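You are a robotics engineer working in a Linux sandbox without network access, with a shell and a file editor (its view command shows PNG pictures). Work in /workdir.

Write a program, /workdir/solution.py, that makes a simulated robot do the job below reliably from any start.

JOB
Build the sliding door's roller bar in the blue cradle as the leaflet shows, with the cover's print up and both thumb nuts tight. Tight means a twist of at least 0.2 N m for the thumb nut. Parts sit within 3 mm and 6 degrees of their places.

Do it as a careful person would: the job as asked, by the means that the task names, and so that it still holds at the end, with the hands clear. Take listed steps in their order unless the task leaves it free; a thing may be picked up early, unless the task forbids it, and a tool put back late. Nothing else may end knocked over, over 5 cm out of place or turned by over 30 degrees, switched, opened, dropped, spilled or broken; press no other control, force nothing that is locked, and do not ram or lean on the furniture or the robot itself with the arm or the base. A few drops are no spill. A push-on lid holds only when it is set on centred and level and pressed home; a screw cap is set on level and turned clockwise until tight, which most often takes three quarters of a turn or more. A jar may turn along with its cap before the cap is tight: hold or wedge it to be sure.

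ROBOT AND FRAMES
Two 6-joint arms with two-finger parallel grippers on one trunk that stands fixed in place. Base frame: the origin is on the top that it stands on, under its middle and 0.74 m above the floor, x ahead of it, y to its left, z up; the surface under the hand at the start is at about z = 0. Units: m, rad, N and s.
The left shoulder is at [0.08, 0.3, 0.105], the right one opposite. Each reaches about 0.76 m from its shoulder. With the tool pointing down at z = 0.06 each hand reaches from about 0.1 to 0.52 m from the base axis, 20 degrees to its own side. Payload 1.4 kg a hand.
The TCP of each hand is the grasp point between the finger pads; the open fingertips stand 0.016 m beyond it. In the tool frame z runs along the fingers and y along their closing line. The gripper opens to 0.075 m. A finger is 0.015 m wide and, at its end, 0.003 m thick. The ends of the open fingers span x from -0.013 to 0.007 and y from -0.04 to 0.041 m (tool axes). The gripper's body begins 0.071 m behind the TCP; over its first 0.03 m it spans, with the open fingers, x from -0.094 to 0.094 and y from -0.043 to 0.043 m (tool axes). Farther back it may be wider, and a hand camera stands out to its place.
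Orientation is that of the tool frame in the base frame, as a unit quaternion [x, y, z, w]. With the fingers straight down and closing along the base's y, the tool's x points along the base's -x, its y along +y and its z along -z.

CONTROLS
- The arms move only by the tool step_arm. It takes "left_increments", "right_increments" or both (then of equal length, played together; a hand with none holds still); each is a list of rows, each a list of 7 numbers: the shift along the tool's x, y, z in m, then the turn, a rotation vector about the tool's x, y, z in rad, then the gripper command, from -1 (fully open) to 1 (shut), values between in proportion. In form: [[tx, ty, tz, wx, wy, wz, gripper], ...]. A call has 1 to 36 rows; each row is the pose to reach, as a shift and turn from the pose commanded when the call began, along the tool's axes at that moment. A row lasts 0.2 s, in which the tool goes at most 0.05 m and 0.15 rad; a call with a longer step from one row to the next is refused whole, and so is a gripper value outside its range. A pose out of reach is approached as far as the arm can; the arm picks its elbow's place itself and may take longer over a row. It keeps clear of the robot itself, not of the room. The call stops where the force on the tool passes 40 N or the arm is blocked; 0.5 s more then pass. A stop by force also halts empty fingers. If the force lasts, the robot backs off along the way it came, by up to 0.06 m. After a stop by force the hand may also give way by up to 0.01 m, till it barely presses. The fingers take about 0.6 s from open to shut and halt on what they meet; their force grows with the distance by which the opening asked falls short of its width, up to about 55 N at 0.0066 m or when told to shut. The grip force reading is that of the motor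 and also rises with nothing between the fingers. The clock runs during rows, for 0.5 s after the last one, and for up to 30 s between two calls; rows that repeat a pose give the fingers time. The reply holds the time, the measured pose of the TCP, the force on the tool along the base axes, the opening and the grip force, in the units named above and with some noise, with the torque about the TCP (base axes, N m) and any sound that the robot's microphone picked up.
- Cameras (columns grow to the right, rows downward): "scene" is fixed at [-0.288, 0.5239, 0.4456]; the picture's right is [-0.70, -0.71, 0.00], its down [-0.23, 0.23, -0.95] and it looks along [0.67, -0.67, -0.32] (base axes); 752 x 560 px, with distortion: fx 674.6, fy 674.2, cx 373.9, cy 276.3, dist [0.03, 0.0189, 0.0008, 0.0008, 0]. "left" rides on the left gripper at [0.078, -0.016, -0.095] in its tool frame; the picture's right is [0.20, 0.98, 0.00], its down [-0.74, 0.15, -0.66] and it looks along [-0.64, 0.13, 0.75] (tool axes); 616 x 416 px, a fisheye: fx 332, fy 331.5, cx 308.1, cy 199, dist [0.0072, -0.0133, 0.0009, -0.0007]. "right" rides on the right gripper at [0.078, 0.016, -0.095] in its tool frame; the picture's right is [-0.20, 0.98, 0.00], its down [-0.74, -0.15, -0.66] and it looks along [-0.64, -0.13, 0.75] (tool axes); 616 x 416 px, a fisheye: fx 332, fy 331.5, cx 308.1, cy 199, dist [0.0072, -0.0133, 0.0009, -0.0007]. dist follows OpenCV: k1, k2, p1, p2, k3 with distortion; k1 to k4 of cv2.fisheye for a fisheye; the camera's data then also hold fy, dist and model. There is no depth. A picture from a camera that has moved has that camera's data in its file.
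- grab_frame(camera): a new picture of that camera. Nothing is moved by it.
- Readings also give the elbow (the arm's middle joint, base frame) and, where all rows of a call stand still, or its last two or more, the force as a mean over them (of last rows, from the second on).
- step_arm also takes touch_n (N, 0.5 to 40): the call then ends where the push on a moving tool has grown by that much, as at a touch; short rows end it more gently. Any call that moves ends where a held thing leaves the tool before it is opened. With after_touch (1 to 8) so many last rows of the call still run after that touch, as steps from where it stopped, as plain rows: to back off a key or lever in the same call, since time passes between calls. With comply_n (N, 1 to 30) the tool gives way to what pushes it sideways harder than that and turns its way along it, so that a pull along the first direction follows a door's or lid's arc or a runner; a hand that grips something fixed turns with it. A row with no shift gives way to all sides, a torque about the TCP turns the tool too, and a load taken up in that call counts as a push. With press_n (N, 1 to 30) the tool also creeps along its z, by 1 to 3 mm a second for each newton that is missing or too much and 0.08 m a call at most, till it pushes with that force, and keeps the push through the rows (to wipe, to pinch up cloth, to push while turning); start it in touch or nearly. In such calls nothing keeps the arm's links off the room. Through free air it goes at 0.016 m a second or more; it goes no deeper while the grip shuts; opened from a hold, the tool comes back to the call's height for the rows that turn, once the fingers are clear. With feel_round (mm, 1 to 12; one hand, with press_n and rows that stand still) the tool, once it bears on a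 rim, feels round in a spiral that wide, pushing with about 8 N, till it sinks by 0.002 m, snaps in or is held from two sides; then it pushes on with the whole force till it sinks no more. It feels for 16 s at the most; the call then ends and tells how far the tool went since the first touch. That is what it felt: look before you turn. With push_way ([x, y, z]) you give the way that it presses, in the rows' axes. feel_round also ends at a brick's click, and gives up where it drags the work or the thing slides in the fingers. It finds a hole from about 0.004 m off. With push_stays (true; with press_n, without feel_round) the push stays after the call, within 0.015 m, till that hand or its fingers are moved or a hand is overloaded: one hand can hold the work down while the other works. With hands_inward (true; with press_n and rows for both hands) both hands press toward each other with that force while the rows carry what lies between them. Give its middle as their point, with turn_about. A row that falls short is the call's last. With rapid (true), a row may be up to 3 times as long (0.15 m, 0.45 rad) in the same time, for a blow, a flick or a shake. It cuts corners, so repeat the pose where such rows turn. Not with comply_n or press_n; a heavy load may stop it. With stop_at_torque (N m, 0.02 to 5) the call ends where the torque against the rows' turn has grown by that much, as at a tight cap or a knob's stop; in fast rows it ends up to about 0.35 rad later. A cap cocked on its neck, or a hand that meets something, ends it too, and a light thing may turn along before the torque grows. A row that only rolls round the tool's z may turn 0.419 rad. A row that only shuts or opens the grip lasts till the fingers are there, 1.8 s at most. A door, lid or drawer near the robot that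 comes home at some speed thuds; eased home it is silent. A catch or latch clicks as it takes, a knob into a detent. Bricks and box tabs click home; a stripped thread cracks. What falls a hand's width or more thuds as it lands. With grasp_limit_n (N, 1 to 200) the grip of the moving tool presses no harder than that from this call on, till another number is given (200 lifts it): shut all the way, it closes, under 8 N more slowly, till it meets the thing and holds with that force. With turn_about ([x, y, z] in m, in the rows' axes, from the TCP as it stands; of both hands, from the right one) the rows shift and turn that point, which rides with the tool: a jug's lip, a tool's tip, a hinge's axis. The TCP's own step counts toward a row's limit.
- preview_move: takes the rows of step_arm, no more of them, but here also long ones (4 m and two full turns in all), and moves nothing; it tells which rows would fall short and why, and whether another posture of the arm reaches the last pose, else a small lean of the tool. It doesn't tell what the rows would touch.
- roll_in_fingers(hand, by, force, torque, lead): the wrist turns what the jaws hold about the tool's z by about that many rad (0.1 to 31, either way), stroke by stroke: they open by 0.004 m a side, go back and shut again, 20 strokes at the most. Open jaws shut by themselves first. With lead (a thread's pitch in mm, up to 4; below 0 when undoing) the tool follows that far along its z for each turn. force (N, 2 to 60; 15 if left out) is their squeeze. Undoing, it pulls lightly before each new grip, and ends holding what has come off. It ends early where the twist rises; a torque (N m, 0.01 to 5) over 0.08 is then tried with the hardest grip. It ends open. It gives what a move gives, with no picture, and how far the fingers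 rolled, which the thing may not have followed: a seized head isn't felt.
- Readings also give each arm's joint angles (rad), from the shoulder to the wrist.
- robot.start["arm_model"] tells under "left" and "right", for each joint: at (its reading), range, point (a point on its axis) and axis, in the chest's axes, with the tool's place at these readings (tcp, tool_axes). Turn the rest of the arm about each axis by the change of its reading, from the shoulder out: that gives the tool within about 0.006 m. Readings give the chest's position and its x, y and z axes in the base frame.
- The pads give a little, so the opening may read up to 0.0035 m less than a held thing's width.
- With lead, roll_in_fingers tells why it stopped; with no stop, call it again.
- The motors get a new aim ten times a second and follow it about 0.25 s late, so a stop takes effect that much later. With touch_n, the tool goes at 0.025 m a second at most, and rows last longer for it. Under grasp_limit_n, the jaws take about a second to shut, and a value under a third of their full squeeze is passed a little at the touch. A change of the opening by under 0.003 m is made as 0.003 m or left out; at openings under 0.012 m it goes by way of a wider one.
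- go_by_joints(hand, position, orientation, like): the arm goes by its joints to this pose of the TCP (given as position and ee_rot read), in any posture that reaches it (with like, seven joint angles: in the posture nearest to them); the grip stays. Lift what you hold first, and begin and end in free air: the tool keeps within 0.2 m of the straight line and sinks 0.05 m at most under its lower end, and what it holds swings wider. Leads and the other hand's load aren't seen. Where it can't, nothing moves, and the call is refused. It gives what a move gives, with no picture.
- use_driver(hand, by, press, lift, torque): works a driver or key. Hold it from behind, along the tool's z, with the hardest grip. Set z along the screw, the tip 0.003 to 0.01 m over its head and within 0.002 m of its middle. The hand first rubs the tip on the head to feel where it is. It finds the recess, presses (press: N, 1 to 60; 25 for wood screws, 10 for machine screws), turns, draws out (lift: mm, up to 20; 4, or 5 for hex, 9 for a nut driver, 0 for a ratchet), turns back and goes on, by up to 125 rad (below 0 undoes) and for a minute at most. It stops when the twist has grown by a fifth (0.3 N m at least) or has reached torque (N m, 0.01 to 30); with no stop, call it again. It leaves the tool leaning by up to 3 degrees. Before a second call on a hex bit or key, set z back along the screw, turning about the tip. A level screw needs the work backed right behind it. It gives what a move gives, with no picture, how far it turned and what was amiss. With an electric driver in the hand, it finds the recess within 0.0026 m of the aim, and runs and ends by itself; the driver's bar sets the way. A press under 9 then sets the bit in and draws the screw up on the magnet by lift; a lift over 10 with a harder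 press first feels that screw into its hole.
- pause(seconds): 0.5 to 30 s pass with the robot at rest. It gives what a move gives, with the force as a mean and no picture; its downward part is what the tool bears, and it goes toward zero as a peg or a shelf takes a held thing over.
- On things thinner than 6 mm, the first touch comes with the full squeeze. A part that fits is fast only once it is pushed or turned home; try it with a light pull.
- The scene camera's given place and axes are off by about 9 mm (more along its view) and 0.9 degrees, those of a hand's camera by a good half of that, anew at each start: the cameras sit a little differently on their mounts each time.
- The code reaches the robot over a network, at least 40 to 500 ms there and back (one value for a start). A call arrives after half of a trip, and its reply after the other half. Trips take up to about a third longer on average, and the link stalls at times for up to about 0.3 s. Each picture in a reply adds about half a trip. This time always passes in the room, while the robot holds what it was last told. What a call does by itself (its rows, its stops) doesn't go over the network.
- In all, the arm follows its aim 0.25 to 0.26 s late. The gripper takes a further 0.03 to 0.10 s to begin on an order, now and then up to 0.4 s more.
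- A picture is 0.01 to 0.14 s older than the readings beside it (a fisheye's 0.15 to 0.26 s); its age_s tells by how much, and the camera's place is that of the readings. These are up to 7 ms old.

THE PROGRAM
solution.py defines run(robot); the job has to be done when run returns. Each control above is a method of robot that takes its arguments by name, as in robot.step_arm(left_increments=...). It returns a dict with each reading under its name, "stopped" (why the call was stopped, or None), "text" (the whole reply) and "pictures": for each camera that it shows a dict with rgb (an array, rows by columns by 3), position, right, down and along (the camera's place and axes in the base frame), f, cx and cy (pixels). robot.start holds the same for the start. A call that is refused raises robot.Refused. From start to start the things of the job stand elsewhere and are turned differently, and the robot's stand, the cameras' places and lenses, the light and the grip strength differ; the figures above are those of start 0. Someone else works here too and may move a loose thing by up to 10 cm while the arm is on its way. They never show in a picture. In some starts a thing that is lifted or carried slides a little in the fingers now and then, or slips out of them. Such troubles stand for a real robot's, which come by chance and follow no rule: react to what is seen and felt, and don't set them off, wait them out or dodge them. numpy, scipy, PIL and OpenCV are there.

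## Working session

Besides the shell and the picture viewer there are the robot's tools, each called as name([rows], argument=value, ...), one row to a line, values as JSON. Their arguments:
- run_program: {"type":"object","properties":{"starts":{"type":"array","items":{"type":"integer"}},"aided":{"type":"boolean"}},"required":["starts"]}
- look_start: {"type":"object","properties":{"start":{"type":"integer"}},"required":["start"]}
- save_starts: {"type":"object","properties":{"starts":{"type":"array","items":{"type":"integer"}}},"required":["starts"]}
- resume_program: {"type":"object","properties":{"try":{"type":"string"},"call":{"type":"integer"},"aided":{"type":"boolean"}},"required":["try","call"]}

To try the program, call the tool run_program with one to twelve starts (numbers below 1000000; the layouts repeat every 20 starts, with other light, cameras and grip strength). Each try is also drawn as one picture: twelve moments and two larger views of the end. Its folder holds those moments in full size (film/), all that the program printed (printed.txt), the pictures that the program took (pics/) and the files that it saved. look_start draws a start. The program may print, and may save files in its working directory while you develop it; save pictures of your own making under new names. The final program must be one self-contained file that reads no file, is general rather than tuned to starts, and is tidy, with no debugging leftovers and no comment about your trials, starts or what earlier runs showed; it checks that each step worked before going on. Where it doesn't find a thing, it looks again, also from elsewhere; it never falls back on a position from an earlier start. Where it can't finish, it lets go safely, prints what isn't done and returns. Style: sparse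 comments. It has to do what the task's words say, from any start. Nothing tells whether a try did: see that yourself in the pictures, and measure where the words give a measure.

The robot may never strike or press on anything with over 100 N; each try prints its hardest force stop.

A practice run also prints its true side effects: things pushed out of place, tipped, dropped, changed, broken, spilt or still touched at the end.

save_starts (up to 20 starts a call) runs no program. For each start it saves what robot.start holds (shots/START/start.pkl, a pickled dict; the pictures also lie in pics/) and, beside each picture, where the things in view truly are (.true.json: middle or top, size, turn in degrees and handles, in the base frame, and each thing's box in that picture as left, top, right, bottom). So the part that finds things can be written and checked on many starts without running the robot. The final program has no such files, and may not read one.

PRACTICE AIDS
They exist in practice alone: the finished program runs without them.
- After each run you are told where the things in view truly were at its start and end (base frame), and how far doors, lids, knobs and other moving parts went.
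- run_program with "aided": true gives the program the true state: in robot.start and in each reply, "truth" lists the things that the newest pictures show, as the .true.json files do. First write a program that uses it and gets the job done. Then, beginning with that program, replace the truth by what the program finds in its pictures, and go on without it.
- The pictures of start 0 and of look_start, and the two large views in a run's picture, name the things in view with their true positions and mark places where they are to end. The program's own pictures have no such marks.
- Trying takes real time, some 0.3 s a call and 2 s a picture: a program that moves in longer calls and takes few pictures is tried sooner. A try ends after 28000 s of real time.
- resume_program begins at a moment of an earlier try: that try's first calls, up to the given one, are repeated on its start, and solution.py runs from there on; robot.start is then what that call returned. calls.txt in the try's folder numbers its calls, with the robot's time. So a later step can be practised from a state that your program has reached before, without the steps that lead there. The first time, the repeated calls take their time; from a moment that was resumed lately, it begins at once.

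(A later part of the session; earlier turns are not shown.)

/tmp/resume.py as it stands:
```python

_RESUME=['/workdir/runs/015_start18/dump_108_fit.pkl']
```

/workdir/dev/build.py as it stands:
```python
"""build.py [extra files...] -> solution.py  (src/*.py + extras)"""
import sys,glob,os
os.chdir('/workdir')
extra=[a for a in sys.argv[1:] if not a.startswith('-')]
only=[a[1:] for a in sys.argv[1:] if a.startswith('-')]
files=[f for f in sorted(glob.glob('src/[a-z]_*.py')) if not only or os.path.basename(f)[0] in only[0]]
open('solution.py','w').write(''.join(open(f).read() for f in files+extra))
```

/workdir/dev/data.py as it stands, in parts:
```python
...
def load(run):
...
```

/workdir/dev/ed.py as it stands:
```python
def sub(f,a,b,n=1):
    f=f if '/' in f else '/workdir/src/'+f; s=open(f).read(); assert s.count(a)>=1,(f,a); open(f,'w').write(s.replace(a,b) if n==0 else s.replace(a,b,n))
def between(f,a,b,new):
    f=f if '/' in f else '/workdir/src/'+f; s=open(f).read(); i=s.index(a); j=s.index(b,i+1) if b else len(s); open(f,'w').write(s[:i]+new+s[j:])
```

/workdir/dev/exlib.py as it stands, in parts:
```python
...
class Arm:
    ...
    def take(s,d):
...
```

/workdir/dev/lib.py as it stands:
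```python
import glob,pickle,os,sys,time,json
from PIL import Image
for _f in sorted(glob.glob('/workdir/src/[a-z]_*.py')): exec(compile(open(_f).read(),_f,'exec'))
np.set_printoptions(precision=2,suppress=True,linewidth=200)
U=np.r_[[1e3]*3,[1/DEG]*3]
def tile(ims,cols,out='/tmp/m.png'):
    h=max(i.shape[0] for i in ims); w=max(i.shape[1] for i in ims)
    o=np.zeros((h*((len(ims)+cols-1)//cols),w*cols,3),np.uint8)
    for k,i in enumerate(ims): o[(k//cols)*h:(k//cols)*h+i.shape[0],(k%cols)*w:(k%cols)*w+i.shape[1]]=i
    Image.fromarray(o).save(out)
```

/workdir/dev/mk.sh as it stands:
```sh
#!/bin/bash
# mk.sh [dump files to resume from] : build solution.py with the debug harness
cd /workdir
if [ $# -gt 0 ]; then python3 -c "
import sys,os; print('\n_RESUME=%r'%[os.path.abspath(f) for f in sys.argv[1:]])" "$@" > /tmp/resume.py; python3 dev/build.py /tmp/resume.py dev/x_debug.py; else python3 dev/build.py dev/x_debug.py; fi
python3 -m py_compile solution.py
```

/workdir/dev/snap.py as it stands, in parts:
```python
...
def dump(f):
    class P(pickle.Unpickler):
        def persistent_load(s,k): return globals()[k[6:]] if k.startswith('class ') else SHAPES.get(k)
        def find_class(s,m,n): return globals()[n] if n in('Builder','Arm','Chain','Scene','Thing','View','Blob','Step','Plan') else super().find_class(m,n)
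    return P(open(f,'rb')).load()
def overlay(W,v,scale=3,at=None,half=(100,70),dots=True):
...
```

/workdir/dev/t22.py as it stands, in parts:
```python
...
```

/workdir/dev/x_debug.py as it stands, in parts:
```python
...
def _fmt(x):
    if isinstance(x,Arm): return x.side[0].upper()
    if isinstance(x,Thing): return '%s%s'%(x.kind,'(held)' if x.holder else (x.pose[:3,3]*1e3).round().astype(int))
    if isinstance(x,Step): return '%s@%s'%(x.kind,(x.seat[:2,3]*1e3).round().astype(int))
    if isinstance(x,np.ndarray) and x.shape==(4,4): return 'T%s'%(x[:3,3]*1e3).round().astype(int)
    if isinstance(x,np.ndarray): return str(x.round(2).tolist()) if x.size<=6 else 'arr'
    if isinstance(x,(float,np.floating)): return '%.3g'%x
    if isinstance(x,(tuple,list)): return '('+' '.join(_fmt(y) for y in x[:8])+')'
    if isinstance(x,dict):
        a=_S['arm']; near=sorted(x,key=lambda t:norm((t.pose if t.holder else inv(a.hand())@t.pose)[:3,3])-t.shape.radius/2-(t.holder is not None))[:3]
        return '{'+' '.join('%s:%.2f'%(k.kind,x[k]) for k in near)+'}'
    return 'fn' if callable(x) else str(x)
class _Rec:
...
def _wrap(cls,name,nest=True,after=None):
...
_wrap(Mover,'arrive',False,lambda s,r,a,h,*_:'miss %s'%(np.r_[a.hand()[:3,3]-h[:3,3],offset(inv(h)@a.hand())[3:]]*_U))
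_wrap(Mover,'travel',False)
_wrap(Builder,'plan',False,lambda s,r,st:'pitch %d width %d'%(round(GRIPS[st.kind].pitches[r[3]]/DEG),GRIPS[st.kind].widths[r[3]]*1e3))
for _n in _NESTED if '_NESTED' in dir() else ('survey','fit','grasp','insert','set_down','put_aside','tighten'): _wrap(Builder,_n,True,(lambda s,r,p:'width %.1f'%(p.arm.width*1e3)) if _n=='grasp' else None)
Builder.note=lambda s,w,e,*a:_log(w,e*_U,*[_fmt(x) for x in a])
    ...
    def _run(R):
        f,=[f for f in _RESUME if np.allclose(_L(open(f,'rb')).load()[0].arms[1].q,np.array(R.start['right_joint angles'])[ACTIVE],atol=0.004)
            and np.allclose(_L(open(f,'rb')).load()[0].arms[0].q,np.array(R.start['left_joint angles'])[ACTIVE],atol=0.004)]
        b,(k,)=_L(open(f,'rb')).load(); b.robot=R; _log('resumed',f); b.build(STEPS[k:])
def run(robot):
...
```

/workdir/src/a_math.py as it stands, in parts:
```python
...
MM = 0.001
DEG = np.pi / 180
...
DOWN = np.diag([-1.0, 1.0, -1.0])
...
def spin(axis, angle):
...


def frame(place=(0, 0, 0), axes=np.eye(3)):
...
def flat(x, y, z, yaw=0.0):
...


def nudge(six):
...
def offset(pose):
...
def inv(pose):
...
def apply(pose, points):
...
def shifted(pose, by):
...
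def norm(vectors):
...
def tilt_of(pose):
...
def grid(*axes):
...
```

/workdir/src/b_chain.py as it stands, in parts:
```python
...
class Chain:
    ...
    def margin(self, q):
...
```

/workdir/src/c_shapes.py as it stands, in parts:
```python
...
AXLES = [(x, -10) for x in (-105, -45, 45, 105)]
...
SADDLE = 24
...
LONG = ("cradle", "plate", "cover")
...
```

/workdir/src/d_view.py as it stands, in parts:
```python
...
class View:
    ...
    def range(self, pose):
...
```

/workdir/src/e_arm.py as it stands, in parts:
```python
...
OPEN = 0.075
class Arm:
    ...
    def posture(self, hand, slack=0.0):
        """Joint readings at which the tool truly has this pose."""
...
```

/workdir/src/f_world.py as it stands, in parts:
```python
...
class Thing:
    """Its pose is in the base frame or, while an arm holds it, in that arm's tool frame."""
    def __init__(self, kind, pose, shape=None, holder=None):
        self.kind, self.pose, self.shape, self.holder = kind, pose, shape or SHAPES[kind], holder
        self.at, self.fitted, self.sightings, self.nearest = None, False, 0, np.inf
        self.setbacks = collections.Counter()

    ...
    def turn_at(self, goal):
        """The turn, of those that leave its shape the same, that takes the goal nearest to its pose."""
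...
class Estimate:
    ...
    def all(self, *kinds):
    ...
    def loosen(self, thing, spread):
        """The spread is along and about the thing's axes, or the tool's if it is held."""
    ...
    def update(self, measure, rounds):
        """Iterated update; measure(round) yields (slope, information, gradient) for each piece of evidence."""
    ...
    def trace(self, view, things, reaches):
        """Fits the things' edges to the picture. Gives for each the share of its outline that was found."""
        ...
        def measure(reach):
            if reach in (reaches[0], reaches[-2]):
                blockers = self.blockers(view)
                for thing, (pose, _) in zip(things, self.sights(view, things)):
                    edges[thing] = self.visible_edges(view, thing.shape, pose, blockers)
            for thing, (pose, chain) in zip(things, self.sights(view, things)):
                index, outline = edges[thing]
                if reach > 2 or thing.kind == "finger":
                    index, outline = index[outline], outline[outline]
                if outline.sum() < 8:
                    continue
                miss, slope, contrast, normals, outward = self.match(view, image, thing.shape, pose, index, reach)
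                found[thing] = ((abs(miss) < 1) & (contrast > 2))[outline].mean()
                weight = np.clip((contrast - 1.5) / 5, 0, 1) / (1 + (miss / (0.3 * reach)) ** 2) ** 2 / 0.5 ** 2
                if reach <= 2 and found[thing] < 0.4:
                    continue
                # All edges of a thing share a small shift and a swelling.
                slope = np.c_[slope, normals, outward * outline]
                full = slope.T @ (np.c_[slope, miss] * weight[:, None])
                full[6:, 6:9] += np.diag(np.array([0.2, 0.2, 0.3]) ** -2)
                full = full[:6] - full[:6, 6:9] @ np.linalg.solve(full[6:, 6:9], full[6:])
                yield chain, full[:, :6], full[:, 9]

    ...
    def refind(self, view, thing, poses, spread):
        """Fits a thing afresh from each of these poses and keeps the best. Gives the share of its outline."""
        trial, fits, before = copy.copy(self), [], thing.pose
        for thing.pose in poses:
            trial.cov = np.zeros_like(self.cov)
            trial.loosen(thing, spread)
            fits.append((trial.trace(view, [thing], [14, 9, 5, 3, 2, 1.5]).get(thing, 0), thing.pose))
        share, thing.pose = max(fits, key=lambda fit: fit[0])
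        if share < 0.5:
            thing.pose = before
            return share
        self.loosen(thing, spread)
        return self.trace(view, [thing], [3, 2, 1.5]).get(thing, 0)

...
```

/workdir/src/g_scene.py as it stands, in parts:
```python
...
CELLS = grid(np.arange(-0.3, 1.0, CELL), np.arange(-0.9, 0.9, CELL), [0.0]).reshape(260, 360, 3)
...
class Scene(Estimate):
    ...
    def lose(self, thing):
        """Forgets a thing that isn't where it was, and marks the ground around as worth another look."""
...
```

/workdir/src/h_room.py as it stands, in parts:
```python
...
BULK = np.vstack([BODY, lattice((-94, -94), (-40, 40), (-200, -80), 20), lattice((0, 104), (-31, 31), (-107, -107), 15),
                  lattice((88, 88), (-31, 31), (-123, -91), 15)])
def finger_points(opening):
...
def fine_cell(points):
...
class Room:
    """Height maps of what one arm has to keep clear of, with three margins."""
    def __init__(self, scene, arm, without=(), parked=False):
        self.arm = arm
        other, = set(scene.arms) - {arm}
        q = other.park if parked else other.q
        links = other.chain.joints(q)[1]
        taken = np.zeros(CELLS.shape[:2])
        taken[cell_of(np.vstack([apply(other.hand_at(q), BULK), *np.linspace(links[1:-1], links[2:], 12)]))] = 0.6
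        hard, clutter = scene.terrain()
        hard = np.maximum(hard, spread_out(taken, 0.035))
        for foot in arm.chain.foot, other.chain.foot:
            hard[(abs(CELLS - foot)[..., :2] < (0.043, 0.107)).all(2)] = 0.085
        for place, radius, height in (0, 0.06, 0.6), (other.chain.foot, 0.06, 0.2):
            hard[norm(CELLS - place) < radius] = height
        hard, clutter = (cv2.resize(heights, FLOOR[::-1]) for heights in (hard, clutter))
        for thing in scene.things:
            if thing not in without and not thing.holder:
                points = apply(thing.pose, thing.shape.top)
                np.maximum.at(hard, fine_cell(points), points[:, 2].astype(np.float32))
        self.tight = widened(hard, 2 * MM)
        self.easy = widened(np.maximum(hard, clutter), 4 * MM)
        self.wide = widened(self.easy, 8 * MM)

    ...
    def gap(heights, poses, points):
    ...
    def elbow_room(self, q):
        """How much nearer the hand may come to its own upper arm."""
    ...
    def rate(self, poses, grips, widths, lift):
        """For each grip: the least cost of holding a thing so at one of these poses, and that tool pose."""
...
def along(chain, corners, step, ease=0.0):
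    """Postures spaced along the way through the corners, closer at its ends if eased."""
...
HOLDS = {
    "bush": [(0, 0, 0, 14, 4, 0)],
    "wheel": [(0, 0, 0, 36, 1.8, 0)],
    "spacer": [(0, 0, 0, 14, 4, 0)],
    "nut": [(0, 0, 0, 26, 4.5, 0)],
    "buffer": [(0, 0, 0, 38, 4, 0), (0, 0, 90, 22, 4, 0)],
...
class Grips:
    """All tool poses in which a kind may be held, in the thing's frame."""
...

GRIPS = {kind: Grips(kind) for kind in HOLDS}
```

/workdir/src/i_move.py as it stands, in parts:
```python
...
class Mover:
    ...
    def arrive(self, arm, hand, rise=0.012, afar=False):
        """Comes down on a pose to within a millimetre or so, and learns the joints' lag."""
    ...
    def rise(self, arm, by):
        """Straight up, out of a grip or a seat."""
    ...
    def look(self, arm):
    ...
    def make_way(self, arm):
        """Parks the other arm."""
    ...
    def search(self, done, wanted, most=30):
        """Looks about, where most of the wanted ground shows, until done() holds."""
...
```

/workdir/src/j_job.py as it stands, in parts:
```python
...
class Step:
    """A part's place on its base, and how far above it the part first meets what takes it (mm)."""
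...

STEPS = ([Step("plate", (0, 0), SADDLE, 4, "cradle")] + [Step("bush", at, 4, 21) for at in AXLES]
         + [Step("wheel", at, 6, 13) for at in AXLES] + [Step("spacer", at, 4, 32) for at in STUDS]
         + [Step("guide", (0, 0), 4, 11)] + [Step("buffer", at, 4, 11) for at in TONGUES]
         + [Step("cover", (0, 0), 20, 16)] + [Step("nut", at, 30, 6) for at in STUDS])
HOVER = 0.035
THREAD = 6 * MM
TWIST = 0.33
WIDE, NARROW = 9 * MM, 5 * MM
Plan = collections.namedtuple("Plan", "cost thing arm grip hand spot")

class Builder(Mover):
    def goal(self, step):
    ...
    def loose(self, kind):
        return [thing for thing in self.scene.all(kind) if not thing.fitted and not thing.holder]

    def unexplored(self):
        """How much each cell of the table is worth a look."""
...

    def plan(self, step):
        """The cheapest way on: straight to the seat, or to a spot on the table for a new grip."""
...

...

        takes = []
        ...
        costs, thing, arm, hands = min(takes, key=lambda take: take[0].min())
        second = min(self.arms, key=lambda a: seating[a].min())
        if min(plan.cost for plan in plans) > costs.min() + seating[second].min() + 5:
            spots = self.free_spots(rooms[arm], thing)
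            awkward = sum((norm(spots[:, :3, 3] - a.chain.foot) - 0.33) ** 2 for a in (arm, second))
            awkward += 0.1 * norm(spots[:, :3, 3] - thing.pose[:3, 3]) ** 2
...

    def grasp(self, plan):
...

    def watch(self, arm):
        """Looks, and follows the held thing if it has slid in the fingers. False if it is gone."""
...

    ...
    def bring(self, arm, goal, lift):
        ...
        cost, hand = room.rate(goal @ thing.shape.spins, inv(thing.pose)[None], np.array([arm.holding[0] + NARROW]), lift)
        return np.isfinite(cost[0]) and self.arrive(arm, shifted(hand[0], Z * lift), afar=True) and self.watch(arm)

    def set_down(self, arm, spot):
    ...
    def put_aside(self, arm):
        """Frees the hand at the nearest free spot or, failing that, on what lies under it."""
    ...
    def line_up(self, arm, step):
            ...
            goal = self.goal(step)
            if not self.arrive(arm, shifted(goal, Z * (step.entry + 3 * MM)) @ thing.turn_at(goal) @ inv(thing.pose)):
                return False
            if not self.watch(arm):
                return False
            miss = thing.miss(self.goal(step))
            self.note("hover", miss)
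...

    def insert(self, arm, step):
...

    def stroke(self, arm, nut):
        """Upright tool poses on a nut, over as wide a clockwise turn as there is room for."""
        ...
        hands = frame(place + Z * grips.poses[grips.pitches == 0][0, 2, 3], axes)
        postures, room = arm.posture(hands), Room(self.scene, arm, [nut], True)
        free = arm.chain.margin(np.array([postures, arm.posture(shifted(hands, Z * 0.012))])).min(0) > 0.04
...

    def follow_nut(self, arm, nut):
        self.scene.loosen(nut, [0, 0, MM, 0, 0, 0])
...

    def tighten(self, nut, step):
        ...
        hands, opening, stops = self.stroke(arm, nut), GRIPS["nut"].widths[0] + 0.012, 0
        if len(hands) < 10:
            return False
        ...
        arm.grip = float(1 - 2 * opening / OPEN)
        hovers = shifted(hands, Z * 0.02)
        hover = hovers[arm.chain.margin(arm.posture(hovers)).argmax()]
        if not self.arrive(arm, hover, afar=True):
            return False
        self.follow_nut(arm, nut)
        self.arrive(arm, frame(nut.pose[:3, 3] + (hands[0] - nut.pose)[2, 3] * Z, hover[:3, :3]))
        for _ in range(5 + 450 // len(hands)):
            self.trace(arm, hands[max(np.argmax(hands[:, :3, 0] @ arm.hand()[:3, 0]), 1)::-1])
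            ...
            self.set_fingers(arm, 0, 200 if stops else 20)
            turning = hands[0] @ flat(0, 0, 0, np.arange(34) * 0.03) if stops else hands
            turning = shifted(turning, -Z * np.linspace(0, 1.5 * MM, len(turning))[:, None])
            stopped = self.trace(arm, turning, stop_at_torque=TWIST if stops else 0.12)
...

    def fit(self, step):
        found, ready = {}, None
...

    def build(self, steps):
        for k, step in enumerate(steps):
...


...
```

View /tmp/m.png

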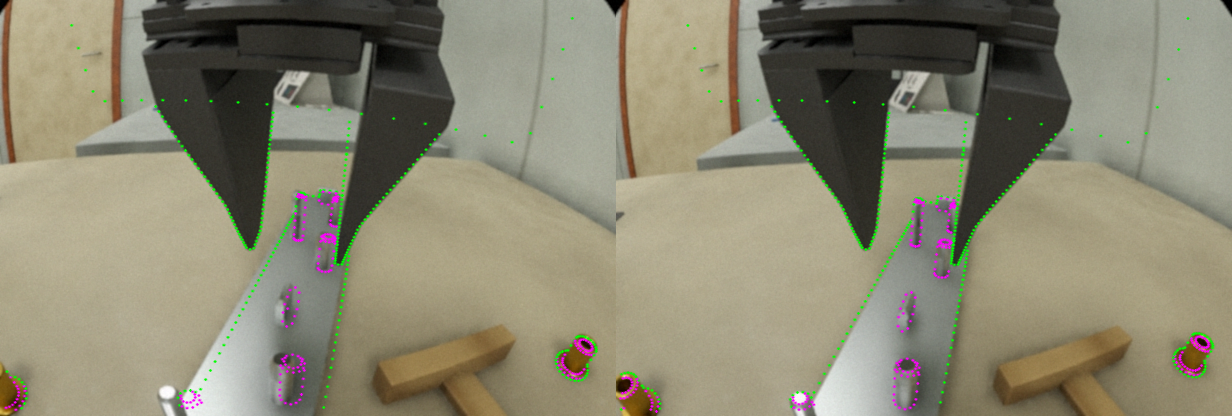

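```bash
cd /workdir
python3 - <<'E'
import sys; sys.path.insert(0,'dev')
from ed import *
sub('f_world.py','''                found[thing] = ((abs(miss) < 1) & (contrast > 2))[outline].mean()
''','''                hits = (abs(miss) < 1) & (contrast > 2)
                found[thing] = hits[outline].mean()
                if thing.kind in ("plate", "cover") and norm(pose[:3, 3]) < 0.22:
                    across = hits[abs(thing.shape.along[index, 0]) < 0.7]
                    found[thing] = found[thing] ** 0.5 * min((across.sum() + 4) / (len(across) + 5) + 0.25, 1)
''')
between('f_world.py','        trial, fits, before = copy.copy(self)','        if share < 0.5:','''        trial, before = copy.copy(self), thing.pose

        def best_of(starts, reaches):
            fits = []
            for thing.pose in starts:
                trial.cov = np.zeros_like(self.cov)
                trial.loosen(thing, spread)
                fits.append((trial.trace(view, [thing], reaches).get(thing, 0), thing.pose))
            return max(fits, key=lambda fit: fit[0] - 4 * norm((fit[1] - before)[:3, 3]))

        share, thing.pose = best_of(poses, [14, 9, 5, 3, 2, 1.5])
        if thing.kind in LONG:
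            share, thing.pose = best_of([thing.pose @ flat(x, 0, 0) for x in np.arange(-12, 13, 1.5) * MM], [2, 2, 1.5])
''')
sub('h_room.py','(0.043, 0.107)','(0.042, 0.107)')
# planning: rakes
sub('j_job.py','''Plan = collections.namedtuple("Plan", "cost thing arm grip hand spot")''','''# A plan with no grip rakes the thing to the spot.
Plan = collections.namedtuple("Plan", "cost thing arm grip hand spot")''')
sub('j_job.py','''if not thing.fitted and not thing.holder]''','''if not (thing.fitted or thing.holder or thing.given_up)]''')
sub('f_world.py','''        self.setbacks = collections.Counter()''','''        self.setbacks, self.given_up = collections.Counter(), False''')
sub('j_job.py','''        second = min(self.arms, key=lambda a: seating[a].min())
''','''        second = min(self.arms, key=lambda a: seating[a].min())
        if costs.min() > 9 and step.kind != "cover":
            plans += [rake for _, thing, arm, _ in takes for rake in self.rakes(thing, arm)]
''')
sub('j_job.py','''    def plan(self, step):''','''    def rakes(self, thing, arm):
        """Plans to hook the shut fingertips behind a thing's top and draw it to where it is easier to take."""
        room, top = Room(self.scene, arm, [thing], True), thing.shape.top
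        for at in np.array(AXLES if thing.kind == "plate" else [(0, 0)]) * MM:
            crown = top[norm(top[:, :2] - at) < 0.025]
            crown = apply(thing.pose, crown[crown[:, 2] > crown[:, 2].max() - MM])
            middle = crown.mean(0)
            for axes in spin(Z, np.arange(0, 360, 15) * DEG):
                pull = -axes[:, 0] * (0.05 + thing.shape.radius / 2)
                spot = shifted(thing.pose, pull)
                gain = [min(abs(norm(pose[:3, 3] - a.chain.foot) - 0.35) for a in self.arms) for pose in (thing.pose, spot)]
                if pull @ (middle - thing.pose[:3, 3]) < -1e-4 or gain[1] > max(gain[0] - 0.025, 0.15):
                    continue
                hook = frame(middle + axes[:, 0] * ((crown - middle) @ axes[:, 0]).max(), axes)
                costs = sum(room.rate(shifted(hook, share * pull)[None], RAKES, np.zeros(len(RAKES)), HOVER)[0] for share in (0, 0.5, 1))
                swept = apply(shifted(thing.pose, np.linspace(0.2, 1, 5)[:, None] * pull), thing.shape.face)
                costs += 9 + 20 * gain[1] + 20 * (room.tight[fine_cell(swept)] > 0).mean() + 1.5 * thing.setbacks[arm, None]
                yield Plan(costs.min(), thing, arm, None, hook @ RAKES[costs.argmin()], spot)

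    def plan(self, step):''')
sub('j_job.py','''    def watch(self, arm):''','''    def rake(self, plan):
        _, thing, arm, _, hand, spot = plan
        if self.arrive(arm, hand, 0.018):
            self.trace(arm, shifted(hand, np.linspace(0, 1, 25)[:, None] * (spot - thing.pose)[:3, 3]), touch_n=20)
            thing.pose = shifted(thing.pose, (arm.hand() - hand)[:3, 3] * [1, 1, 0])
        self.rise(arm, HOVER)
        self.scene.loosen(thing, [0.01, 0.01, 0, 0, 0, 0.3 * (thing.shape.turns > 0)])
        self.scene.views = []
        if thing.kind in LONG:
            self.scene.lose(thing)
        self.look(arm)

    def watch(self, arm):''')
sub('h_room.py','''GRIPS = {kind: Grips(kind) for kind in HOLDS}''','''def rake_pose(pitch, roll):
    """The tool with its shut fingertips just behind and below an edge at the origin, to pull along -x."""
    axes, depth = spin(Y, -pitch) @ DOWN @ spin(Z, roll), 4.5 * MM
    tip = np.array([0.6, -2.9 * np.sign(axes[2, 1]), 16]) * MM
    return frame((3 * MM + depth * np.tan(pitch + 8 * DEG), 0, -depth) - axes @ tip, axes)


GRIPS = {kind: Grips(kind) for kind in HOLDS}
RAKES = np.array([rake_pose(*angles) for angles in grid((40, 50, 57, 63), (-90, 90)) * DEG])''')
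sub('j_job.py','''        return np.isfinite(cost[0]) and self.arrive(arm, shifted(hand[0], Z * lift), afar=True) and self.watch(arm)''','''        if np.isinf(cost[0]):
            return False
        arrived = self.arrive(arm, shifted(hand[0], Z * lift), afar=True)
        return self.watch(arm) and arrived''')
sub('j_job.py','''            if not self.arrive(arm, shifted(goal, Z * (step.entry + 3 * MM)) @ thing.turn_at(goal) @ inv(thing.pose)):
                return False
            if not self.watch(arm):
                return False
''','''            arrived = self.arrive(arm, shifted(goal, Z * (step.entry + 3 * MM)) @ thing.turn_at(goal) @ inv(thing.pose))
            if not (self.watch(arm) and arrived):
                return False
''')
sub('j_job.py','Step("plate", (0, 0), SADDLE, 4, "cradle")','Step("plate", (0, 0), SADDLE, 7, "cradle")')
# nut strokes
between('j_job.py','    def stroke(self, arm, nut):','        postures, room = arm.posture(hands)','''    def stroke(self, arm, nut, grip):
        """Tool poses on a nut, over as wide a clockwise turn as there is room for."""
        heading = np.arctan2(*(nut.pose[:3, 3] - arm.chain.foot)[1::-1])
        hands = frame(nut.pose[:3, 3], spin(Z, heading - np.linspace(-2, 2, 34))) @ GRIPS["nut"].poses[grip]
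''')
between('j_job.py','    def follow_nut(self, arm, nut):','        if len(hands) < 10:','''    def follow_nut(self, arm, nut, grip):
        self.scene.loosen(nut, [0, 0, MM, 0, 0, 0])
        self.look(arm)
        return self.stroke(arm, nut, grip)

    def tighten(self, nut, step):
        """Runs a nut down with a light grip, then draws it up slowly with the full one until it twice holds."""
        pitches = GRIPS["nut"].pitches
        arm, grip = max(itertools.product(self.arms, np.nonzero(abs(pitches) < 0.6)[0]), key=lambda way: (
            len(self.stroke(way[0], nut, way[1])) - 25 * abs(pitches[way[1]]) - 30 * norm(nut.pose[:3, 3] - way[0].chain.foot)))
        hands, opening, stops = self.stroke(arm, nut, grip), GRIPS["nut"].widths[0] + 0.012, 0
''')
sub('j_job.py','''        hovers = shifted(hands, Z * 0.02)
        hover = hovers[arm.chain.margin(arm.posture(hovers)).argmax()]
        if not self.arrive(arm, hover, afar=True):
            return False
        self.follow_nut(arm, nut)
        self.arrive(arm, frame(nut.pose[:3, 3] + (hands[0] - nut.pose)[2, 3] * Z, hover[:3, :3]))
''','''        hand, place = hands[arm.chain.margin(arm.posture(shifted(hands, Z * 0.02))).argmax()], nut.pose[:3, 3]
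        if not self.arrive(arm, shifted(hand, Z * 0.02), afar=True):
            return False
        hands = self.follow_nut(arm, nut, grip)
        self.arrive(arm, shifted(hand, nut.pose[:3, 3] - place))
''')
sub('j_job.py','self.follow_nut(arm, nut)','self.follow_nut(arm, nut, grip)',0)
sub('j_job.py','''            turning = hands[0] @ flat(0, 0, 0, np.arange(34) * 0.03) if stops else hands
''','''            slowly = frame(nut.pose[:3, 3], spin(Z, np.arange(34) * -0.03)) @ shifted(hands[0], -nut.pose[:3, 3])
            turning = slowly if stops else hands
''')
between('j_job.py','    def fit(self, step):','    def build(self','''    def sight(self, arm, thing):
        """Takes a close look at a thing that is about to be taken. False if it isn't there."""
        self.scene.loosen(thing, [MM, MM, 0, 0, 0, 0.02 * (thing.shape.turns > 0)])
        share = self.look(arm).get(thing, 0)
        if share < 0.7 and thing.kind in LONG and thing in self.scene.things:
            starts = [thing.pose @ nudge([0, y, z, roll, 0, 0]) for y, z, roll in grid((0, -0.004, 0.004), (0, -0.004, 0.004), (0, -0.1, 0.1))]
            share = self.scene.refind(self.view, thing, starts, [3 * MM, 3 * MM, 3 * MM, 0.08, 0.02, 0.02])
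        if share < 0.5 and thing in self.scene.things:
            self.scene.lose(thing)
        return share >= 0.5

    def fit(self, step):
        ready = None
        for _ in range(24):
            if not self.search(lambda: self.loose(step.kind), self.unexplored()):
                return False
            plan = self.plan(step)
            cost, thing, arm, k, hand, spot = plan
            if np.isinf(cost):
                thing.given_up = True
                continue
            hover = shifted(hand, Z * HOVER)
            away = offset(inv(hover) @ arm.hand())
            if ready != (arm, thing) or norm(away[:3]) > 0.012 or norm(away[3:]) > 0.3:
                self.make_way(arm)
                arm.grip = 1.0 if k is None else float(1 - 2 * min(GRIPS[step.kind].widths[k] + 0.03, OPEN) / OPEN)
                if self.arrive(arm, hover, afar=True):
                    ready = (arm, thing) if self.sight(arm, thing) else None
                else:
                    thing.setbacks.update([arm, (arm, k)])
                continue
            ready = None
            if k is None:
                thing.setbacks = collections.Counter({(arm, k): thing.setbacks[arm, k] + 1})
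                self.rake(plan)
            elif not self.grasp(plan):
                thing.setbacks.update([arm, (arm, k)])
            elif spot is not None:
                self.set_down(arm, spot)
            elif self.insert(arm, step):
                return step.kind != "nut" or self.tighten(thing, step)
            if arm.held:
                thing.setbacks.update([arm, (arm, k)])
                self.put_aside(arm)
        return False

''')
sub('dev/x_debug.py'.replace('dev/','/workdir/dev/'),"lambda s,r,st:'pitch %d width %d'%(round(GRIPS[st.kind].pitches[r[3]]/DEG),GRIPS[st.kind].widths[r[3]]*1e3))","lambda s,r,st:'pitch %d lean %d'%(round(-np.arcsin(r.hand[2,0])/DEG),round(np.arcsin(r.hand[2,1])/DEG))+('' if r.grip is None else ' width %d'%(GRIPS[st.kind].widths[r[3]]*1e3)))")
sub('/workdir/dev/x_debug.py',"'put_aside','tighten')","'put_aside','tighten','rake')")
sub('/workdir/dev/x_debug.py',"_wrap(Mover,'travel',False)","_wrap(Mover,'travel',False); _wrap(Scene,'refind',False)")
sub('/workdir/dev/x_debug.py',"return 'fn' if callable(x) else str(x)","return 'fn' if callable(x) else '' if isinstance(x,View) else str(x)")
sub('/workdir/dev/x_debug.py',"    if isinstance(x,(tuple,list)): return","    if isinstance(x,list) and len(x)>5: return ''\n    if isinstance(x,(tuple,list)): return")
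sub('/workdir/dev/snap.py',"    return P(open(f,'rb')).load()","    r=P(open(f,'rb')).load()\n    for t in r[0].scene.things: vars(t).setdefault('given_up',False)\n    return r")
sub('/workdir/dev/x_debug.py',"b.robot=R; _log","b.robot=R; [vars(t).setdefault('given_up',False) for t in b.scene.things]; _log")
E
cat > dev/t21.py <<'E'
import sys; sys.path.insert(0,'/workdir/dev')
from snap import *
for f in sys.argv[1:]:
    b,(k,)=dump(f); step=STEPS[k] if isinstance(k,int) else k; t=time.time(); p=b.plan(step)
    print(f,step.kind,'%.2f'%p.cost,p.arm.side,p.thing.pose[:3,3]*1e3,'grip',p.grip,'tilt %.0f'%(tilt_of(p.hand@frame(axes=DOWN))/DEG),'hand',p.hand[:3,3]*1e3,p.spot if p.spot is None else p.spot[:3,3]*1e3,'%.1fs'%(time.time()-t))
E
export OMP_NUM_THREADS=1; ls runs/020_start57; python3 dev/t21.py runs/020_start52/dump_151_plan.pkl runs/020_start40/dump_183_fit.pkl runs/020_start57/dump_*_fit.pkl
```

```text
calls.txt
dump_40_fit.pkl
dump_40_plan.pkl
dump_48_plan.pkl
dump_52_plan.pkl
dump_56_plan.pkl
dump_60_plan.pkl
dump_64_plan.pkl
dump_70_plan.pkl
film
film.png
log.pkl
log.txt
pics
printed.txt
snaps.pkl
solution.py
runs/020_start52/dump_151_plan.pkl bush inf left [120.06 315.16  -0.  ] grip 0 tilt 44 hand [127.36 315.16  19.05] None 0.3s
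runs/020_start40/dump_183_fit.pkl wheel 7.74 right [ 134.61 -348.4    -0.02] grip 1 tilt 37 hand [ 137.82 -353.93   17.63] [ 225. -500.    0.] 1.2s
runs/020_start57/dump_40_fit.pkl plate 14.35 left [680.13 529.4    0.61] grip None tilt 40 hand [580.55 559.51  35.1 ] [551.27 529.4    0.61] 0.3s
```

```bash
cd /workdir && cat > dev/t31.py <<'E'
import sys; sys.path.insert(0,'/workdir/dev')
from snap import *
np.set_printoptions(linewidth=250,precision=0)
b,(k,)=dump(sys.argv[1]); step=STEPS[k] if isinstance(k,int) else k; t=b.loose(step.kind)[0]; arm=b.arms[0]
R=Room(b.scene,arm,[t],True); A=np.arange(0,360,15)
H=(frame(t.pose[:3,3]+Z*0.015,spin(Z,A*DEG))@flat(0.007,0,0))[:,None]@RAKES; H=H.reshape(-1,4,4); P=grid(A,range(8))
q=arm.posture(H); q2=arm.posture(shifted(H,Z*0.049)); m=np.minimum(arm.chain.margin(q),arm.chain.margin(q2)); ok=m>0.04
H,P,q,q2=[a[ok] for a in(H,P,q,q2)]
C=np.c_[R.gap(R.tight,H,finger_points(0.)),R.gap(R.easy,H,BULK)-3*MM,R.gap(R.wide,shifted(H,Z*HOVER),BULK),R.elbow_room(q),R.elbow_room(q2)]*1e3
for i in np.argsort(-C.min(1))[:12]: print(P[i],'fing body above own own2',C[i],apply(H[i],Z*.016)*1e3)
print([(x.kind,x.pose[:2,3]*1e3) for x in b.scene.things if norm(x.pose[:3,3]-t.pose[:3,3])<.15])
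E
python3 dev/t31.py runs/020_start52/dump_151_plan.pkl
```

```text
[255   0] fing body above own own2 [ 10.  -4.  24. -12.  -2.] [116. 298.  12.]
[105   1] fing body above own own2 [ 10. -14.  24.  -7.   5.] [116. 332.  12.]
[90  1] fing body above own own2 [ 10. -14.  24. -10.  -3.] [121. 332.  12.]
[120   1] fing body above own own2 [  3. -14.  24.  -6.   5.] [112. 330.  12.]
[270   0] fing body above own own2 [ 10. -14.  24. -15.  -4.] [121. 298.  12.]
[285   0] fing body above own own2 [-28. -23.   0. -18.  -5.] [125. 299.  12.]
[75  1] fing body above own own2 [-28. -23.   0. -18. -12.] [125. 332.  12.]
[90  3] fing body above own own2 [ 10. -30.   8. -10.  -3.] [121. 334.  13.]
[105   3] fing body above own own2 [ 10. -30.   8.  -5.   0.] [116. 334.  13.]
[285   2] fing body above own own2 [-40. -42. -16. -16. -10.] [126. 297.  13.]
[75  3] fing body above own own2 [-40. -42. -16. -16.  -9.] [126. 333.  13.]
[90  5] fing body above own own2 [ 10. -43.  -5.  -9.  -7.] [121. 336.  13.]
[('spacer', array([183., 233.])), ('buffer', array([231., 293.])), ('bush', array([120., 315.]))]
```

```bash
cd /workdir && cat >> dev/t31.py <<'E'
np.set_printoptions(precision=2)
for a in (150,165,180,195,210,225):
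  for k in (0,1,2,3):
    h=frame(t.pose[:3,3]+Z*0.015,spin(Z,a*DEG))@flat(0.007,0,0)@RAKES[k]; qs=arm.posture(np.array([h,shifted(h,Z*.03),shifted(h,Z*.049)]))
    print(a,k,qs[0],arm.chain.margin(qs),R.elbow_room(qs)*1e3//1,R.gap(R.tight,h,finger_points(0.))*1e3//1,R.gap(R.easy,h,BULK)*1e3//1)
E
python3 dev/t31.py runs/020_start52/dump_151_plan.pkl | tail -24
```

```text
150 0 [ 0.57 -0.09  2.58  1.33  1.62 -1.59] [ 0.21  0.05 -0.04] [-23. -17. -11.] -72.0 13.0
150 1 [ 0.01 -0.02  2.5   1.27  1.97  1.11] [0.27 0.12 0.03] [-6. -2.  2.] -72.0 29.0
150 2 [ 0.57  0.13  2.52  1.34  1.62 -1.59] [ 0.2   0.04 -0.05] [-10. -10.  -7.] -73.0 18.0
150 3 [0.07 0.18 2.45 1.31 2.   1.22] [ 0.23  0.08 -0.01] [3. 2. 4.] -73.0 31.0
165 0 [ 0.39 -0.05  2.54  1.32  1.57 -1.52] [ 0.21  0.06 -0.03] [-13.  -8.  -3.] -72.0 31.0
165 1 [-0.16 -0.01  2.49  1.28  1.92  1.19] [0.25 0.1  0.01] [-7. -3.  1.] -72.0 50.0
165 2 [ 0.38  0.16  2.48  1.34  1.57 -1.54] [ 0.19  0.04 -0.05] [-1. -1.  1.] -74.0 18.0
165 3 [-0.11  0.2   2.43  1.33  1.94  1.28] [ 0.21  0.07 -0.02] [3. 2. 4.] -74.0 31.0
180 0 [ 0.22 -0.02  2.51  1.31  1.52 -1.45] [ 0.22  0.07 -0.02] [-7. -3.  1.] -71.0 44.0
180 1 [-0.32 -0.    2.49  1.3   1.86  1.27] [ 0.24  0.09 -0.  ] [-9. -5. -1.] -71.0 50.0
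180 2 [ 0.2   0.19  2.45  1.35  1.51 -1.49] [ 0.19  0.04 -0.04] [5. 4. 6.] -73.0 30.0
180 3 [-0.29  0.2   2.43  1.34  1.88  1.34] [ 0.2   0.05 -0.03] [3. 2. 3.] -73.0 34.0
195 0 [ 0.05 -0.01  2.5   1.31  1.46 -1.38] [ 0.23  0.08 -0.01] [-5. -1.  3.] -72.0 49.0
195 1 [-0.49 -0.01  2.5   1.31  1.8   1.34] [ 0.23  0.08 -0.01] [-11.  -7.  -2.] -72.0 31.0
195 2 [ 0.02  0.2   2.44  1.34  1.45 -1.44] [ 0.19  0.05 -0.04] [8. 7. 8.] -74.0 31.0
195 3 [-0.46  0.2   2.44  1.35  1.81  1.39] [ 0.19  0.05 -0.04] [2. 1. 2.] -74.0 34.0
210 0 [-0.12 -0.    2.49  1.29  1.4  -1.31] [0.24 0.09 0.  ] [-6. -2.  2.] -72.0 29.0
210 1 [-0.66 -0.03  2.52  1.32  1.75  1.41] [ 0.22  0.07 -0.03] [-13.  -8.  -4.] -72.0 13.0
210 2 [-0.16  0.2   2.43  1.34  1.38 -1.38] [ 0.2   0.06 -0.03] [7. 5. 7.] -73.0 19.0
210 3 [-0.65  0.18  2.46  1.35  1.75  1.45] [ 0.19  0.04 -0.05] [ 0. -1.  1.] -73.0 18.0
225 0 [-0.29 -0.01  2.49  1.28  1.35 -1.23] [0.26 0.11 0.02] [-7. -4.  0.] -64.0 19.0
225 1 [-0.84 -0.06  2.55  1.32  1.69  1.48] [ 0.21  0.06 -0.04] [-18. -13.  -8.] -68.0 -16.0
225 2 [-0.34  0.19  2.43  1.32  1.32 -1.32] [ 0.21  0.07 -0.02] [4. 3. 4.] -65.0 20.0
225 3 [-0.83  0.15  2.49  1.34  1.69  1.5 ] [ 0.19  0.04 -0.05] [-5. -5. -3.] -70.0 -17.0
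```

```bash
cd /workdir && python3 - <<'E'
import sys; sys.path.insert(0,'dev')
from ed import *
sub('h_room.py','''            hard[(abs(CELLS - foot)[..., :2] < (0.042, 0.107)).all(2)] = 0.085
''','''            for heights, half in (hard, (0.032, 0.102)), (clutter, (0.042, 0.107)):
                heights[(abs(CELLS - foot)[..., :2] < half).all(2)] = 0.085
''')
sub('j_job.py','HOVER = 0.035\n','HOVER, RAKE_HOVER = 0.035, 0.016\n')
sub('j_job.py','np.zeros(len(RAKES)), HOVER)','np.zeros(len(RAKES)), RAKE_HOVER)')
sub('j_job.py','''        if self.arrive(arm, hand, 0.018):
            self.trace''','''        if self.arrive(arm, hand):
            self.trace''')
sub('j_job.py','hover = shifted(hand, Z * HOVER)','hover = shifted(hand, Z * (RAKE_HOVER if k is None else HOVER))')
E
python3 dev/t21.py runs/020_start52/dump_151_plan.pkl runs/020_start40/dump_183_fit.pkl; python3 dev/t22.py runs/020_start40/dump_183_fit.pkl | grep right; python3 - <<'E'
import sys; sys.path.insert(0,'/workdir/dev')
from snap import *
b,(k,)=dump('runs/020_start44/dump_517_fit.pkl'); P=GRIPS['nut'].pitches
for st in STEPS[-2:]:
    print([(round(P[g]/DEG),len(b.stroke(b.arms[1],Thing('nut',b.goal(st)),g))) for g in range(len(P))])
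E
```

```text
runs/020_start52/dump_151_plan.pkl bush inf left [120.06 315.16  -0.  ] grip 0 tilt 44 hand [127.36 315.16  19.05] None 0.3s
runs/020_start40/dump_183_fit.pkl wheel 8.97 right [ 134.61 -348.4    -0.02] grip 4 tilt 10 hand [ 135.72 -350.3    18.42] None 0.1s
right seat                            2.3  0.8  0.7  0.7  0.6  0.4  0.3  0.3  0.3  0.3  0.4  0.4  0.5  0.5
right take [ 135. -348.   -0.] 0      2.9  2.8  4.4  7.0  7.5    -    -    -    -    -    -    -    -    -
plan 9.0 right -10 None yaw 119.99186908028759
[(-44, 4), (-37, 5), (-29, 5), (-20, 6), (-10, 8), (0, 34), (10, 34), (18, 32), (25, 30), (31, 28), (36, 26), (41, 26), (45, 26), (49, 25)]
[(-44, 3), (-37, 4), (-29, 4), (-20, 4), (-10, 4), (0, 6), (10, 28), (18, 26), (25, 26), (31, 24), (36, 24), (41, 24), (45, 24), (49, 24)]
```

```bash
cd /workdir && python3 dev/t31.py runs/020_start52/dump_151_plan.pkl | tail -24 | grep "^\(195\|180\|210\) 2"; python3 - <<'E'
import sys; sys.path.insert(0,'/workdir/dev')
from snap import *
b,(k,)=dump('runs/020_start52/dump_151_plan.pkl'); t=b.loose('bush')[0]; arm=b.arms[0]; R=Room(b.scene,arm,[t],True)
for a in (180,195,210):
  hook=frame(t.pose[:3,3]+Z*0.015,spin(Z,a*DEG))@flat(0.007,0,0)
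  for s in (0,.5,1): print(a,s,R.rate(shifted(hook,-s*.058*hook[:3,0])[None],RAKES,np.zeros(8),.016)[0])
print([p.cost for p in b.rakes(t,arm)])
E
```

```text
180 2 [ 0.2   0.19  2.45  1.35  1.51 -1.49] [ 0.19  0.04 -0.04] [5. 4. 6.] 10.0 30.0
195 2 [ 0.02  0.2   2.44  1.34  1.45 -1.44] [ 0.19  0.05 -0.04] [8. 7. 8.] 10.0 31.0
210 2 [-0.16  0.2   2.43  1.34  1.38 -1.38] [ 0.2   0.06 -0.03] [7. 5. 7.] 10.0 19.0
180 0 [ inf  inf 8.89 8.85  inf  inf  inf  inf]
180 0.5 [4.6  4.78  inf  inf  inf  inf  inf  inf]
180 1 [2.13 1.9   inf  inf  inf  inf  inf  inf]
195 0 [ inf  inf 8.21 9.38  inf  inf  inf  inf]
195 0.5 [4.83 5.46  inf  inf  inf  inf  inf  inf]
195 1 [2.03 2.03  inf  inf  inf  inf  inf  inf]
210 0 [inf inf 8.1 inf inf inf inf inf]
210 0.5 [4.66 6.02  inf  inf  inf  inf  inf  inf]
210 1 [1.87 2.1   inf  inf  inf  inf  inf  inf]
[np.float64(inf), np.float64(inf), np.float64(inf), np.float64(inf), np.float64(inf), np.float64(inf), np.float64(inf), np.float64(inf), np.float64(inf), np.float64(inf), np.float64(inf), np.float64(inf), np.float64(inf), np.float64(inf), np.float64(inf)]
```

```bash
cd /workdir && python3 - <<'E'
import sys; sys.path.insert(0,'dev')
from ed import *
sub('j_job.py','''            for axes in spin(Z, np.arange(0, 360, 15) * DEG):
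                pull = -axes[:, 0] * (0.05 + thing.shape.radius / 2)
''','''            for axes, length in itertools.product(spin(Z, np.arange(0, 360, 15) * DEG), (0.035, 0.07, 0.11)):
                pull = -axes[:, 0] * length
''')
sub('j_job.py','''                costs = sum(room.rate(shifted(hook, share * pull)[None], RAKES, np.zeros(len(RAKES)), RAKE_HOVER)[0] for share in (0, 0.5, 1))
''','''                costs = np.mean([room.rate(shifted(hook, share * pull)[None], RAKES, np.zeros(len(RAKES)), RAKE_HOVER * (share == 0))[0]
                                 for share in (0, 0.33, 0.67, 1)], 0)
''')
sub('h_room.py','grid((40, 50, 57, 63)','grid((40, 46, 52, 58, 63)')
sub('h_room.py','(hard, (0.032, 0.102))','(hard, (0.032, 0.102))')
sub('j_job.py','''        if min(plan.cost for plan in plans) > costs.min() + seating[second].min() + 5:''','''        if min(plan.cost for plan in plans) > costs.min() + seating[second].min() + 4:''')
E
python3 dev/t21.py runs/020_start52/dump_151_plan.pkl runs/020_start40/dump_183_fit.pkl runs/020_start57/dump_40_fit.pkl; dev/mk.sh runs/020_start52/dump_123_fit.pkl runs/020_start40/dump_183_fit.pkl runs/020_start57/dump_40_fit.pkl runs/020_start44/dump_517_fit.pkl
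```

```text
runs/020_start52/dump_151_plan.pkl bush 17.39 left [120.06 315.16  -0.  ] grip None tilt 46 hand [114.88 311.49  23.7 ] [180.68 350.16  -0.  ] 0.6s
runs/020_start40/dump_183_fit.pkl wheel 7.74 right [ 134.61 -348.4    -0.02] grip 1 tilt 37 hand [ 137.82 -353.93   17.63] [ 225. -500.    0.] 1.1s
runs/020_start57/dump_40_fit.pkl plate 13.68 left [680.13 529.4    0.61] grip None tilt 40 hand [580.55 559.51  35.1 ] [570.13 529.4    0.61] 0.6s
```

```bash
cd /workdir && python3 - <<'E'
import sys; sys.path.insert(0,'dev')
from ed import *
sub('/workdir/dev/x_debug.py',"b.build(STEPS[k:])","b.build(STEPS[k:k+_STEPS])")
sub('/workdir/dev/mk.sh',"""print('\\n_RESUME=%r'%[os.path.abspath(f) for f in sys.argv[1:]])""","""print('\\n_STEPS=%s;_RESUME=%r'%(os.environ.get('N',99),[os.path.abspath(f) for f in sys.argv[1:]]))""")
E
N=1 dev/mk.sh runs/020_start52/dump_123_fit.pkl runs/020_start40/dump_183_fit.pkl runs/020_start57/dump_40_fit.pkl runs/020_start44/dump_517_fit.pkl; grep -n "_STEPS" solution.py | cut -c1-100
```

```text
1803:_STEPS=1;_RESUME=['/workdir/runs/020_start52/dump_123_fit.pkl', '/workdir/runs/020_start40/dump
1899:        b,(k,)=_L(open(f,'rb')).load(); b.robot=R; [vars(t).setdefault('given_up',False) for t 
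```

resume_program(try="020_start57", call=40, aided=true)

```text
start 57: the program ran to its end; ended at 231 s after 48 calls; force stops 0; side effects: none; picture: runs/022_start57/film.png
truly, at the start (base frame, m): axle plate middle [0.668, 0.528, 0.018], turned -22.0 degrees; flanged bush middle [0.631, 0.329, 0.008], turned -130.0 degrees; grooved wheel middle [0.3, 0.177, 0.006], turned -121.0 degrees; flanged bush middle [0.501, 0.168, 0.008], turned -135.0 degrees; grooved wheel middle [0.035, 0.114, 0.006], turned -8.0 degrees; flanged bush middle [0.362, 0.323, 0.008], turned 56.0 degrees; grooved wheel middle [0.233, 0.127, 0.006], turned 140.0 degrees; flanged bush middle [0.481, 0.408, 0.008], turned -54.0 degrees; grooved wheel middle [0.265, 0.271, 0.006], turned 117.0 degrees; spacer sleeve middle [0.558, 0.382, 0.008], turned 150.0 degrees; end buffer middle [0.523, 0.482, 0.008], turned -135.0 degrees; spacer sleeve middle [0.43, 0.412, 0.008], turned 126.0 degrees; end buffer middle [0.354, 0.452, 0.008], turned -161.0 degrees; track guide middle [0.415, 0.301, 0.008], turned 108.0 degrees; cover plate middle [0.335, -0.036, 0.016], turned -153.0 degrees; thumb nut middle [0.474, 0.1, 0.007], turned 148.0 degrees
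truly, at the end (base frame, m): axle plate middle [0.41, 0.155, 0.042], turned -135.0 degrees; flanged bush middle [0.631, 0.329, 0.008], turned -130.0 degrees; grooved wheel middle [0.3, 0.177, 0.006], turned -121.0 degrees; flanged bush middle [0.501, 0.168, 0.008], turned -135.0 degrees; grooved wheel middle [0.035, 0.114, 0.006], turned -8.0 degrees; flanged bush middle [0.362, 0.323, 0.008], turned 56.0 degrees; grooved wheel middle [0.233, 0.127, 0.006], turned 140.0 degrees; flanged bush middle [0.481, 0.408, 0.008], turned -54.0 degrees; grooved wheel middle [0.265, 0.271, 0.006], turned 117.0 degrees; spacer sleeve middle [0.558, 0.382, 0.008], turned 150.0 degrees; end buffer middle [0.523, 0.47, 0.008], turned -123.0 degrees; spacer sleeve middle [0.43, 0.412, 0.008], turned 126.0 degrees; end buffer middle [0.354, 0.452, 0.008], turned -161.0 degrees; track guide middle [0.415, 0.301, 0.008], turned 108.0 degrees; cover plate middle [0.335, -0.036, 0.016], turned -153.0 degrees; thumb nut middle [0.474, 0.1, 0.007], turned 148.0 degrees
calls 48 pics 13 sim 231 cpu 10
```

resume_program(try="020_start52", call=123, aided=true)

```text
start 52: the program ran to its end; ended at 388 s after 34 calls; force stops 0; side effects: none; picture: runs/023_start52/film.png
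truly, at the start (base frame, m): axle plate middle [0.233, 0.106, 0.024], turned 31.0 degrees; flanged bush middle [0.271, 0.377, 0.008], turned -49.0 degrees; grooved wheel middle [0.251, -0.142, 0.006], turned 129.0 degrees; flanged bush middle [0.183, 0.537, 0.008], turned 93.0 degrees; grooved wheel middle [0.352, -0.077, 0.006], turned -168.0 degrees; flanged bush middle [0.271, 0.534, 0.008], turned 170.0 degrees; grooved wheel middle [0.388, 0.007, 0.006], turned -152.0 degrees; flanged bush middle [0.129, 0.32, 0.008], turned -174.0 degrees; grooved wheel middle [0.177, -0.042, 0.006], turned -180.0 degrees; spacer sleeve middle [0.364, 0.515, 0.008], turned -1.0 degrees; end buffer middle [0.395, 0.455, 0.008], turned -166.0 degrees; spacer sleeve middle [0.192, 0.235, 0.008], turned -167.0 degrees; end buffer middle [0.239, 0.294, 0.008], turned 70.0 degrees; track guide middle [0.392, -0.236, 0.008], turned -167.0 degrees; cover plate middle [0.46, -0.05, 0.016], turned -90.0 degrees; thumb nut middle [0.19, -0.148, 0.007], turned 82.0 degrees
truly, at the end (base frame, m): axle plate middle [0.329, 0.149, 0.042], turned -90.0 degrees; flanged bush middle [0.32, 0.254, 0.036], turned -34.0 degrees; grooved wheel middle [0.251, -0.142, 0.006], turned 129.0 degrees; flanged bush middle [0.319, 0.105, 0.036], turned -10.0 degrees; grooved wheel middle [0.352, -0.077, 0.006], turned -168.0 degrees; flanged bush middle [0.32, 0.195, 0.036], turned 95.0 degrees; grooved wheel middle [0.388, 0.007, 0.006], turned -152.0 degrees; flanged bush middle [0.129, 0.32, 0.008], turned -174.0 degrees; grooved wheel middle [0.177, -0.042, 0.006], turned -180.0 degrees; spacer sleeve middle [0.364, 0.515, 0.008], turned -1.0 degrees; end buffer middle [0.395, 0.455, 0.008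], turned -166.0 degrees; spacer sleeve middle [0.192, 0.235, 0.008], turned -167.0 degrees; end buffer middle [0.239, 0.294, 0.008], turned 70.0 degrees; track guide middle [0.392, -0.236, 0.008], turned -167.0 degrees; cover plate middle [0.46, -0.05, 0.016], turned -90.0 degrees; thumb nut middle [0.19, -0.148, 0.007], turned 82.0 degrees
Not done: bush
calls 34 pics 13 sim 388 cpu 24
```

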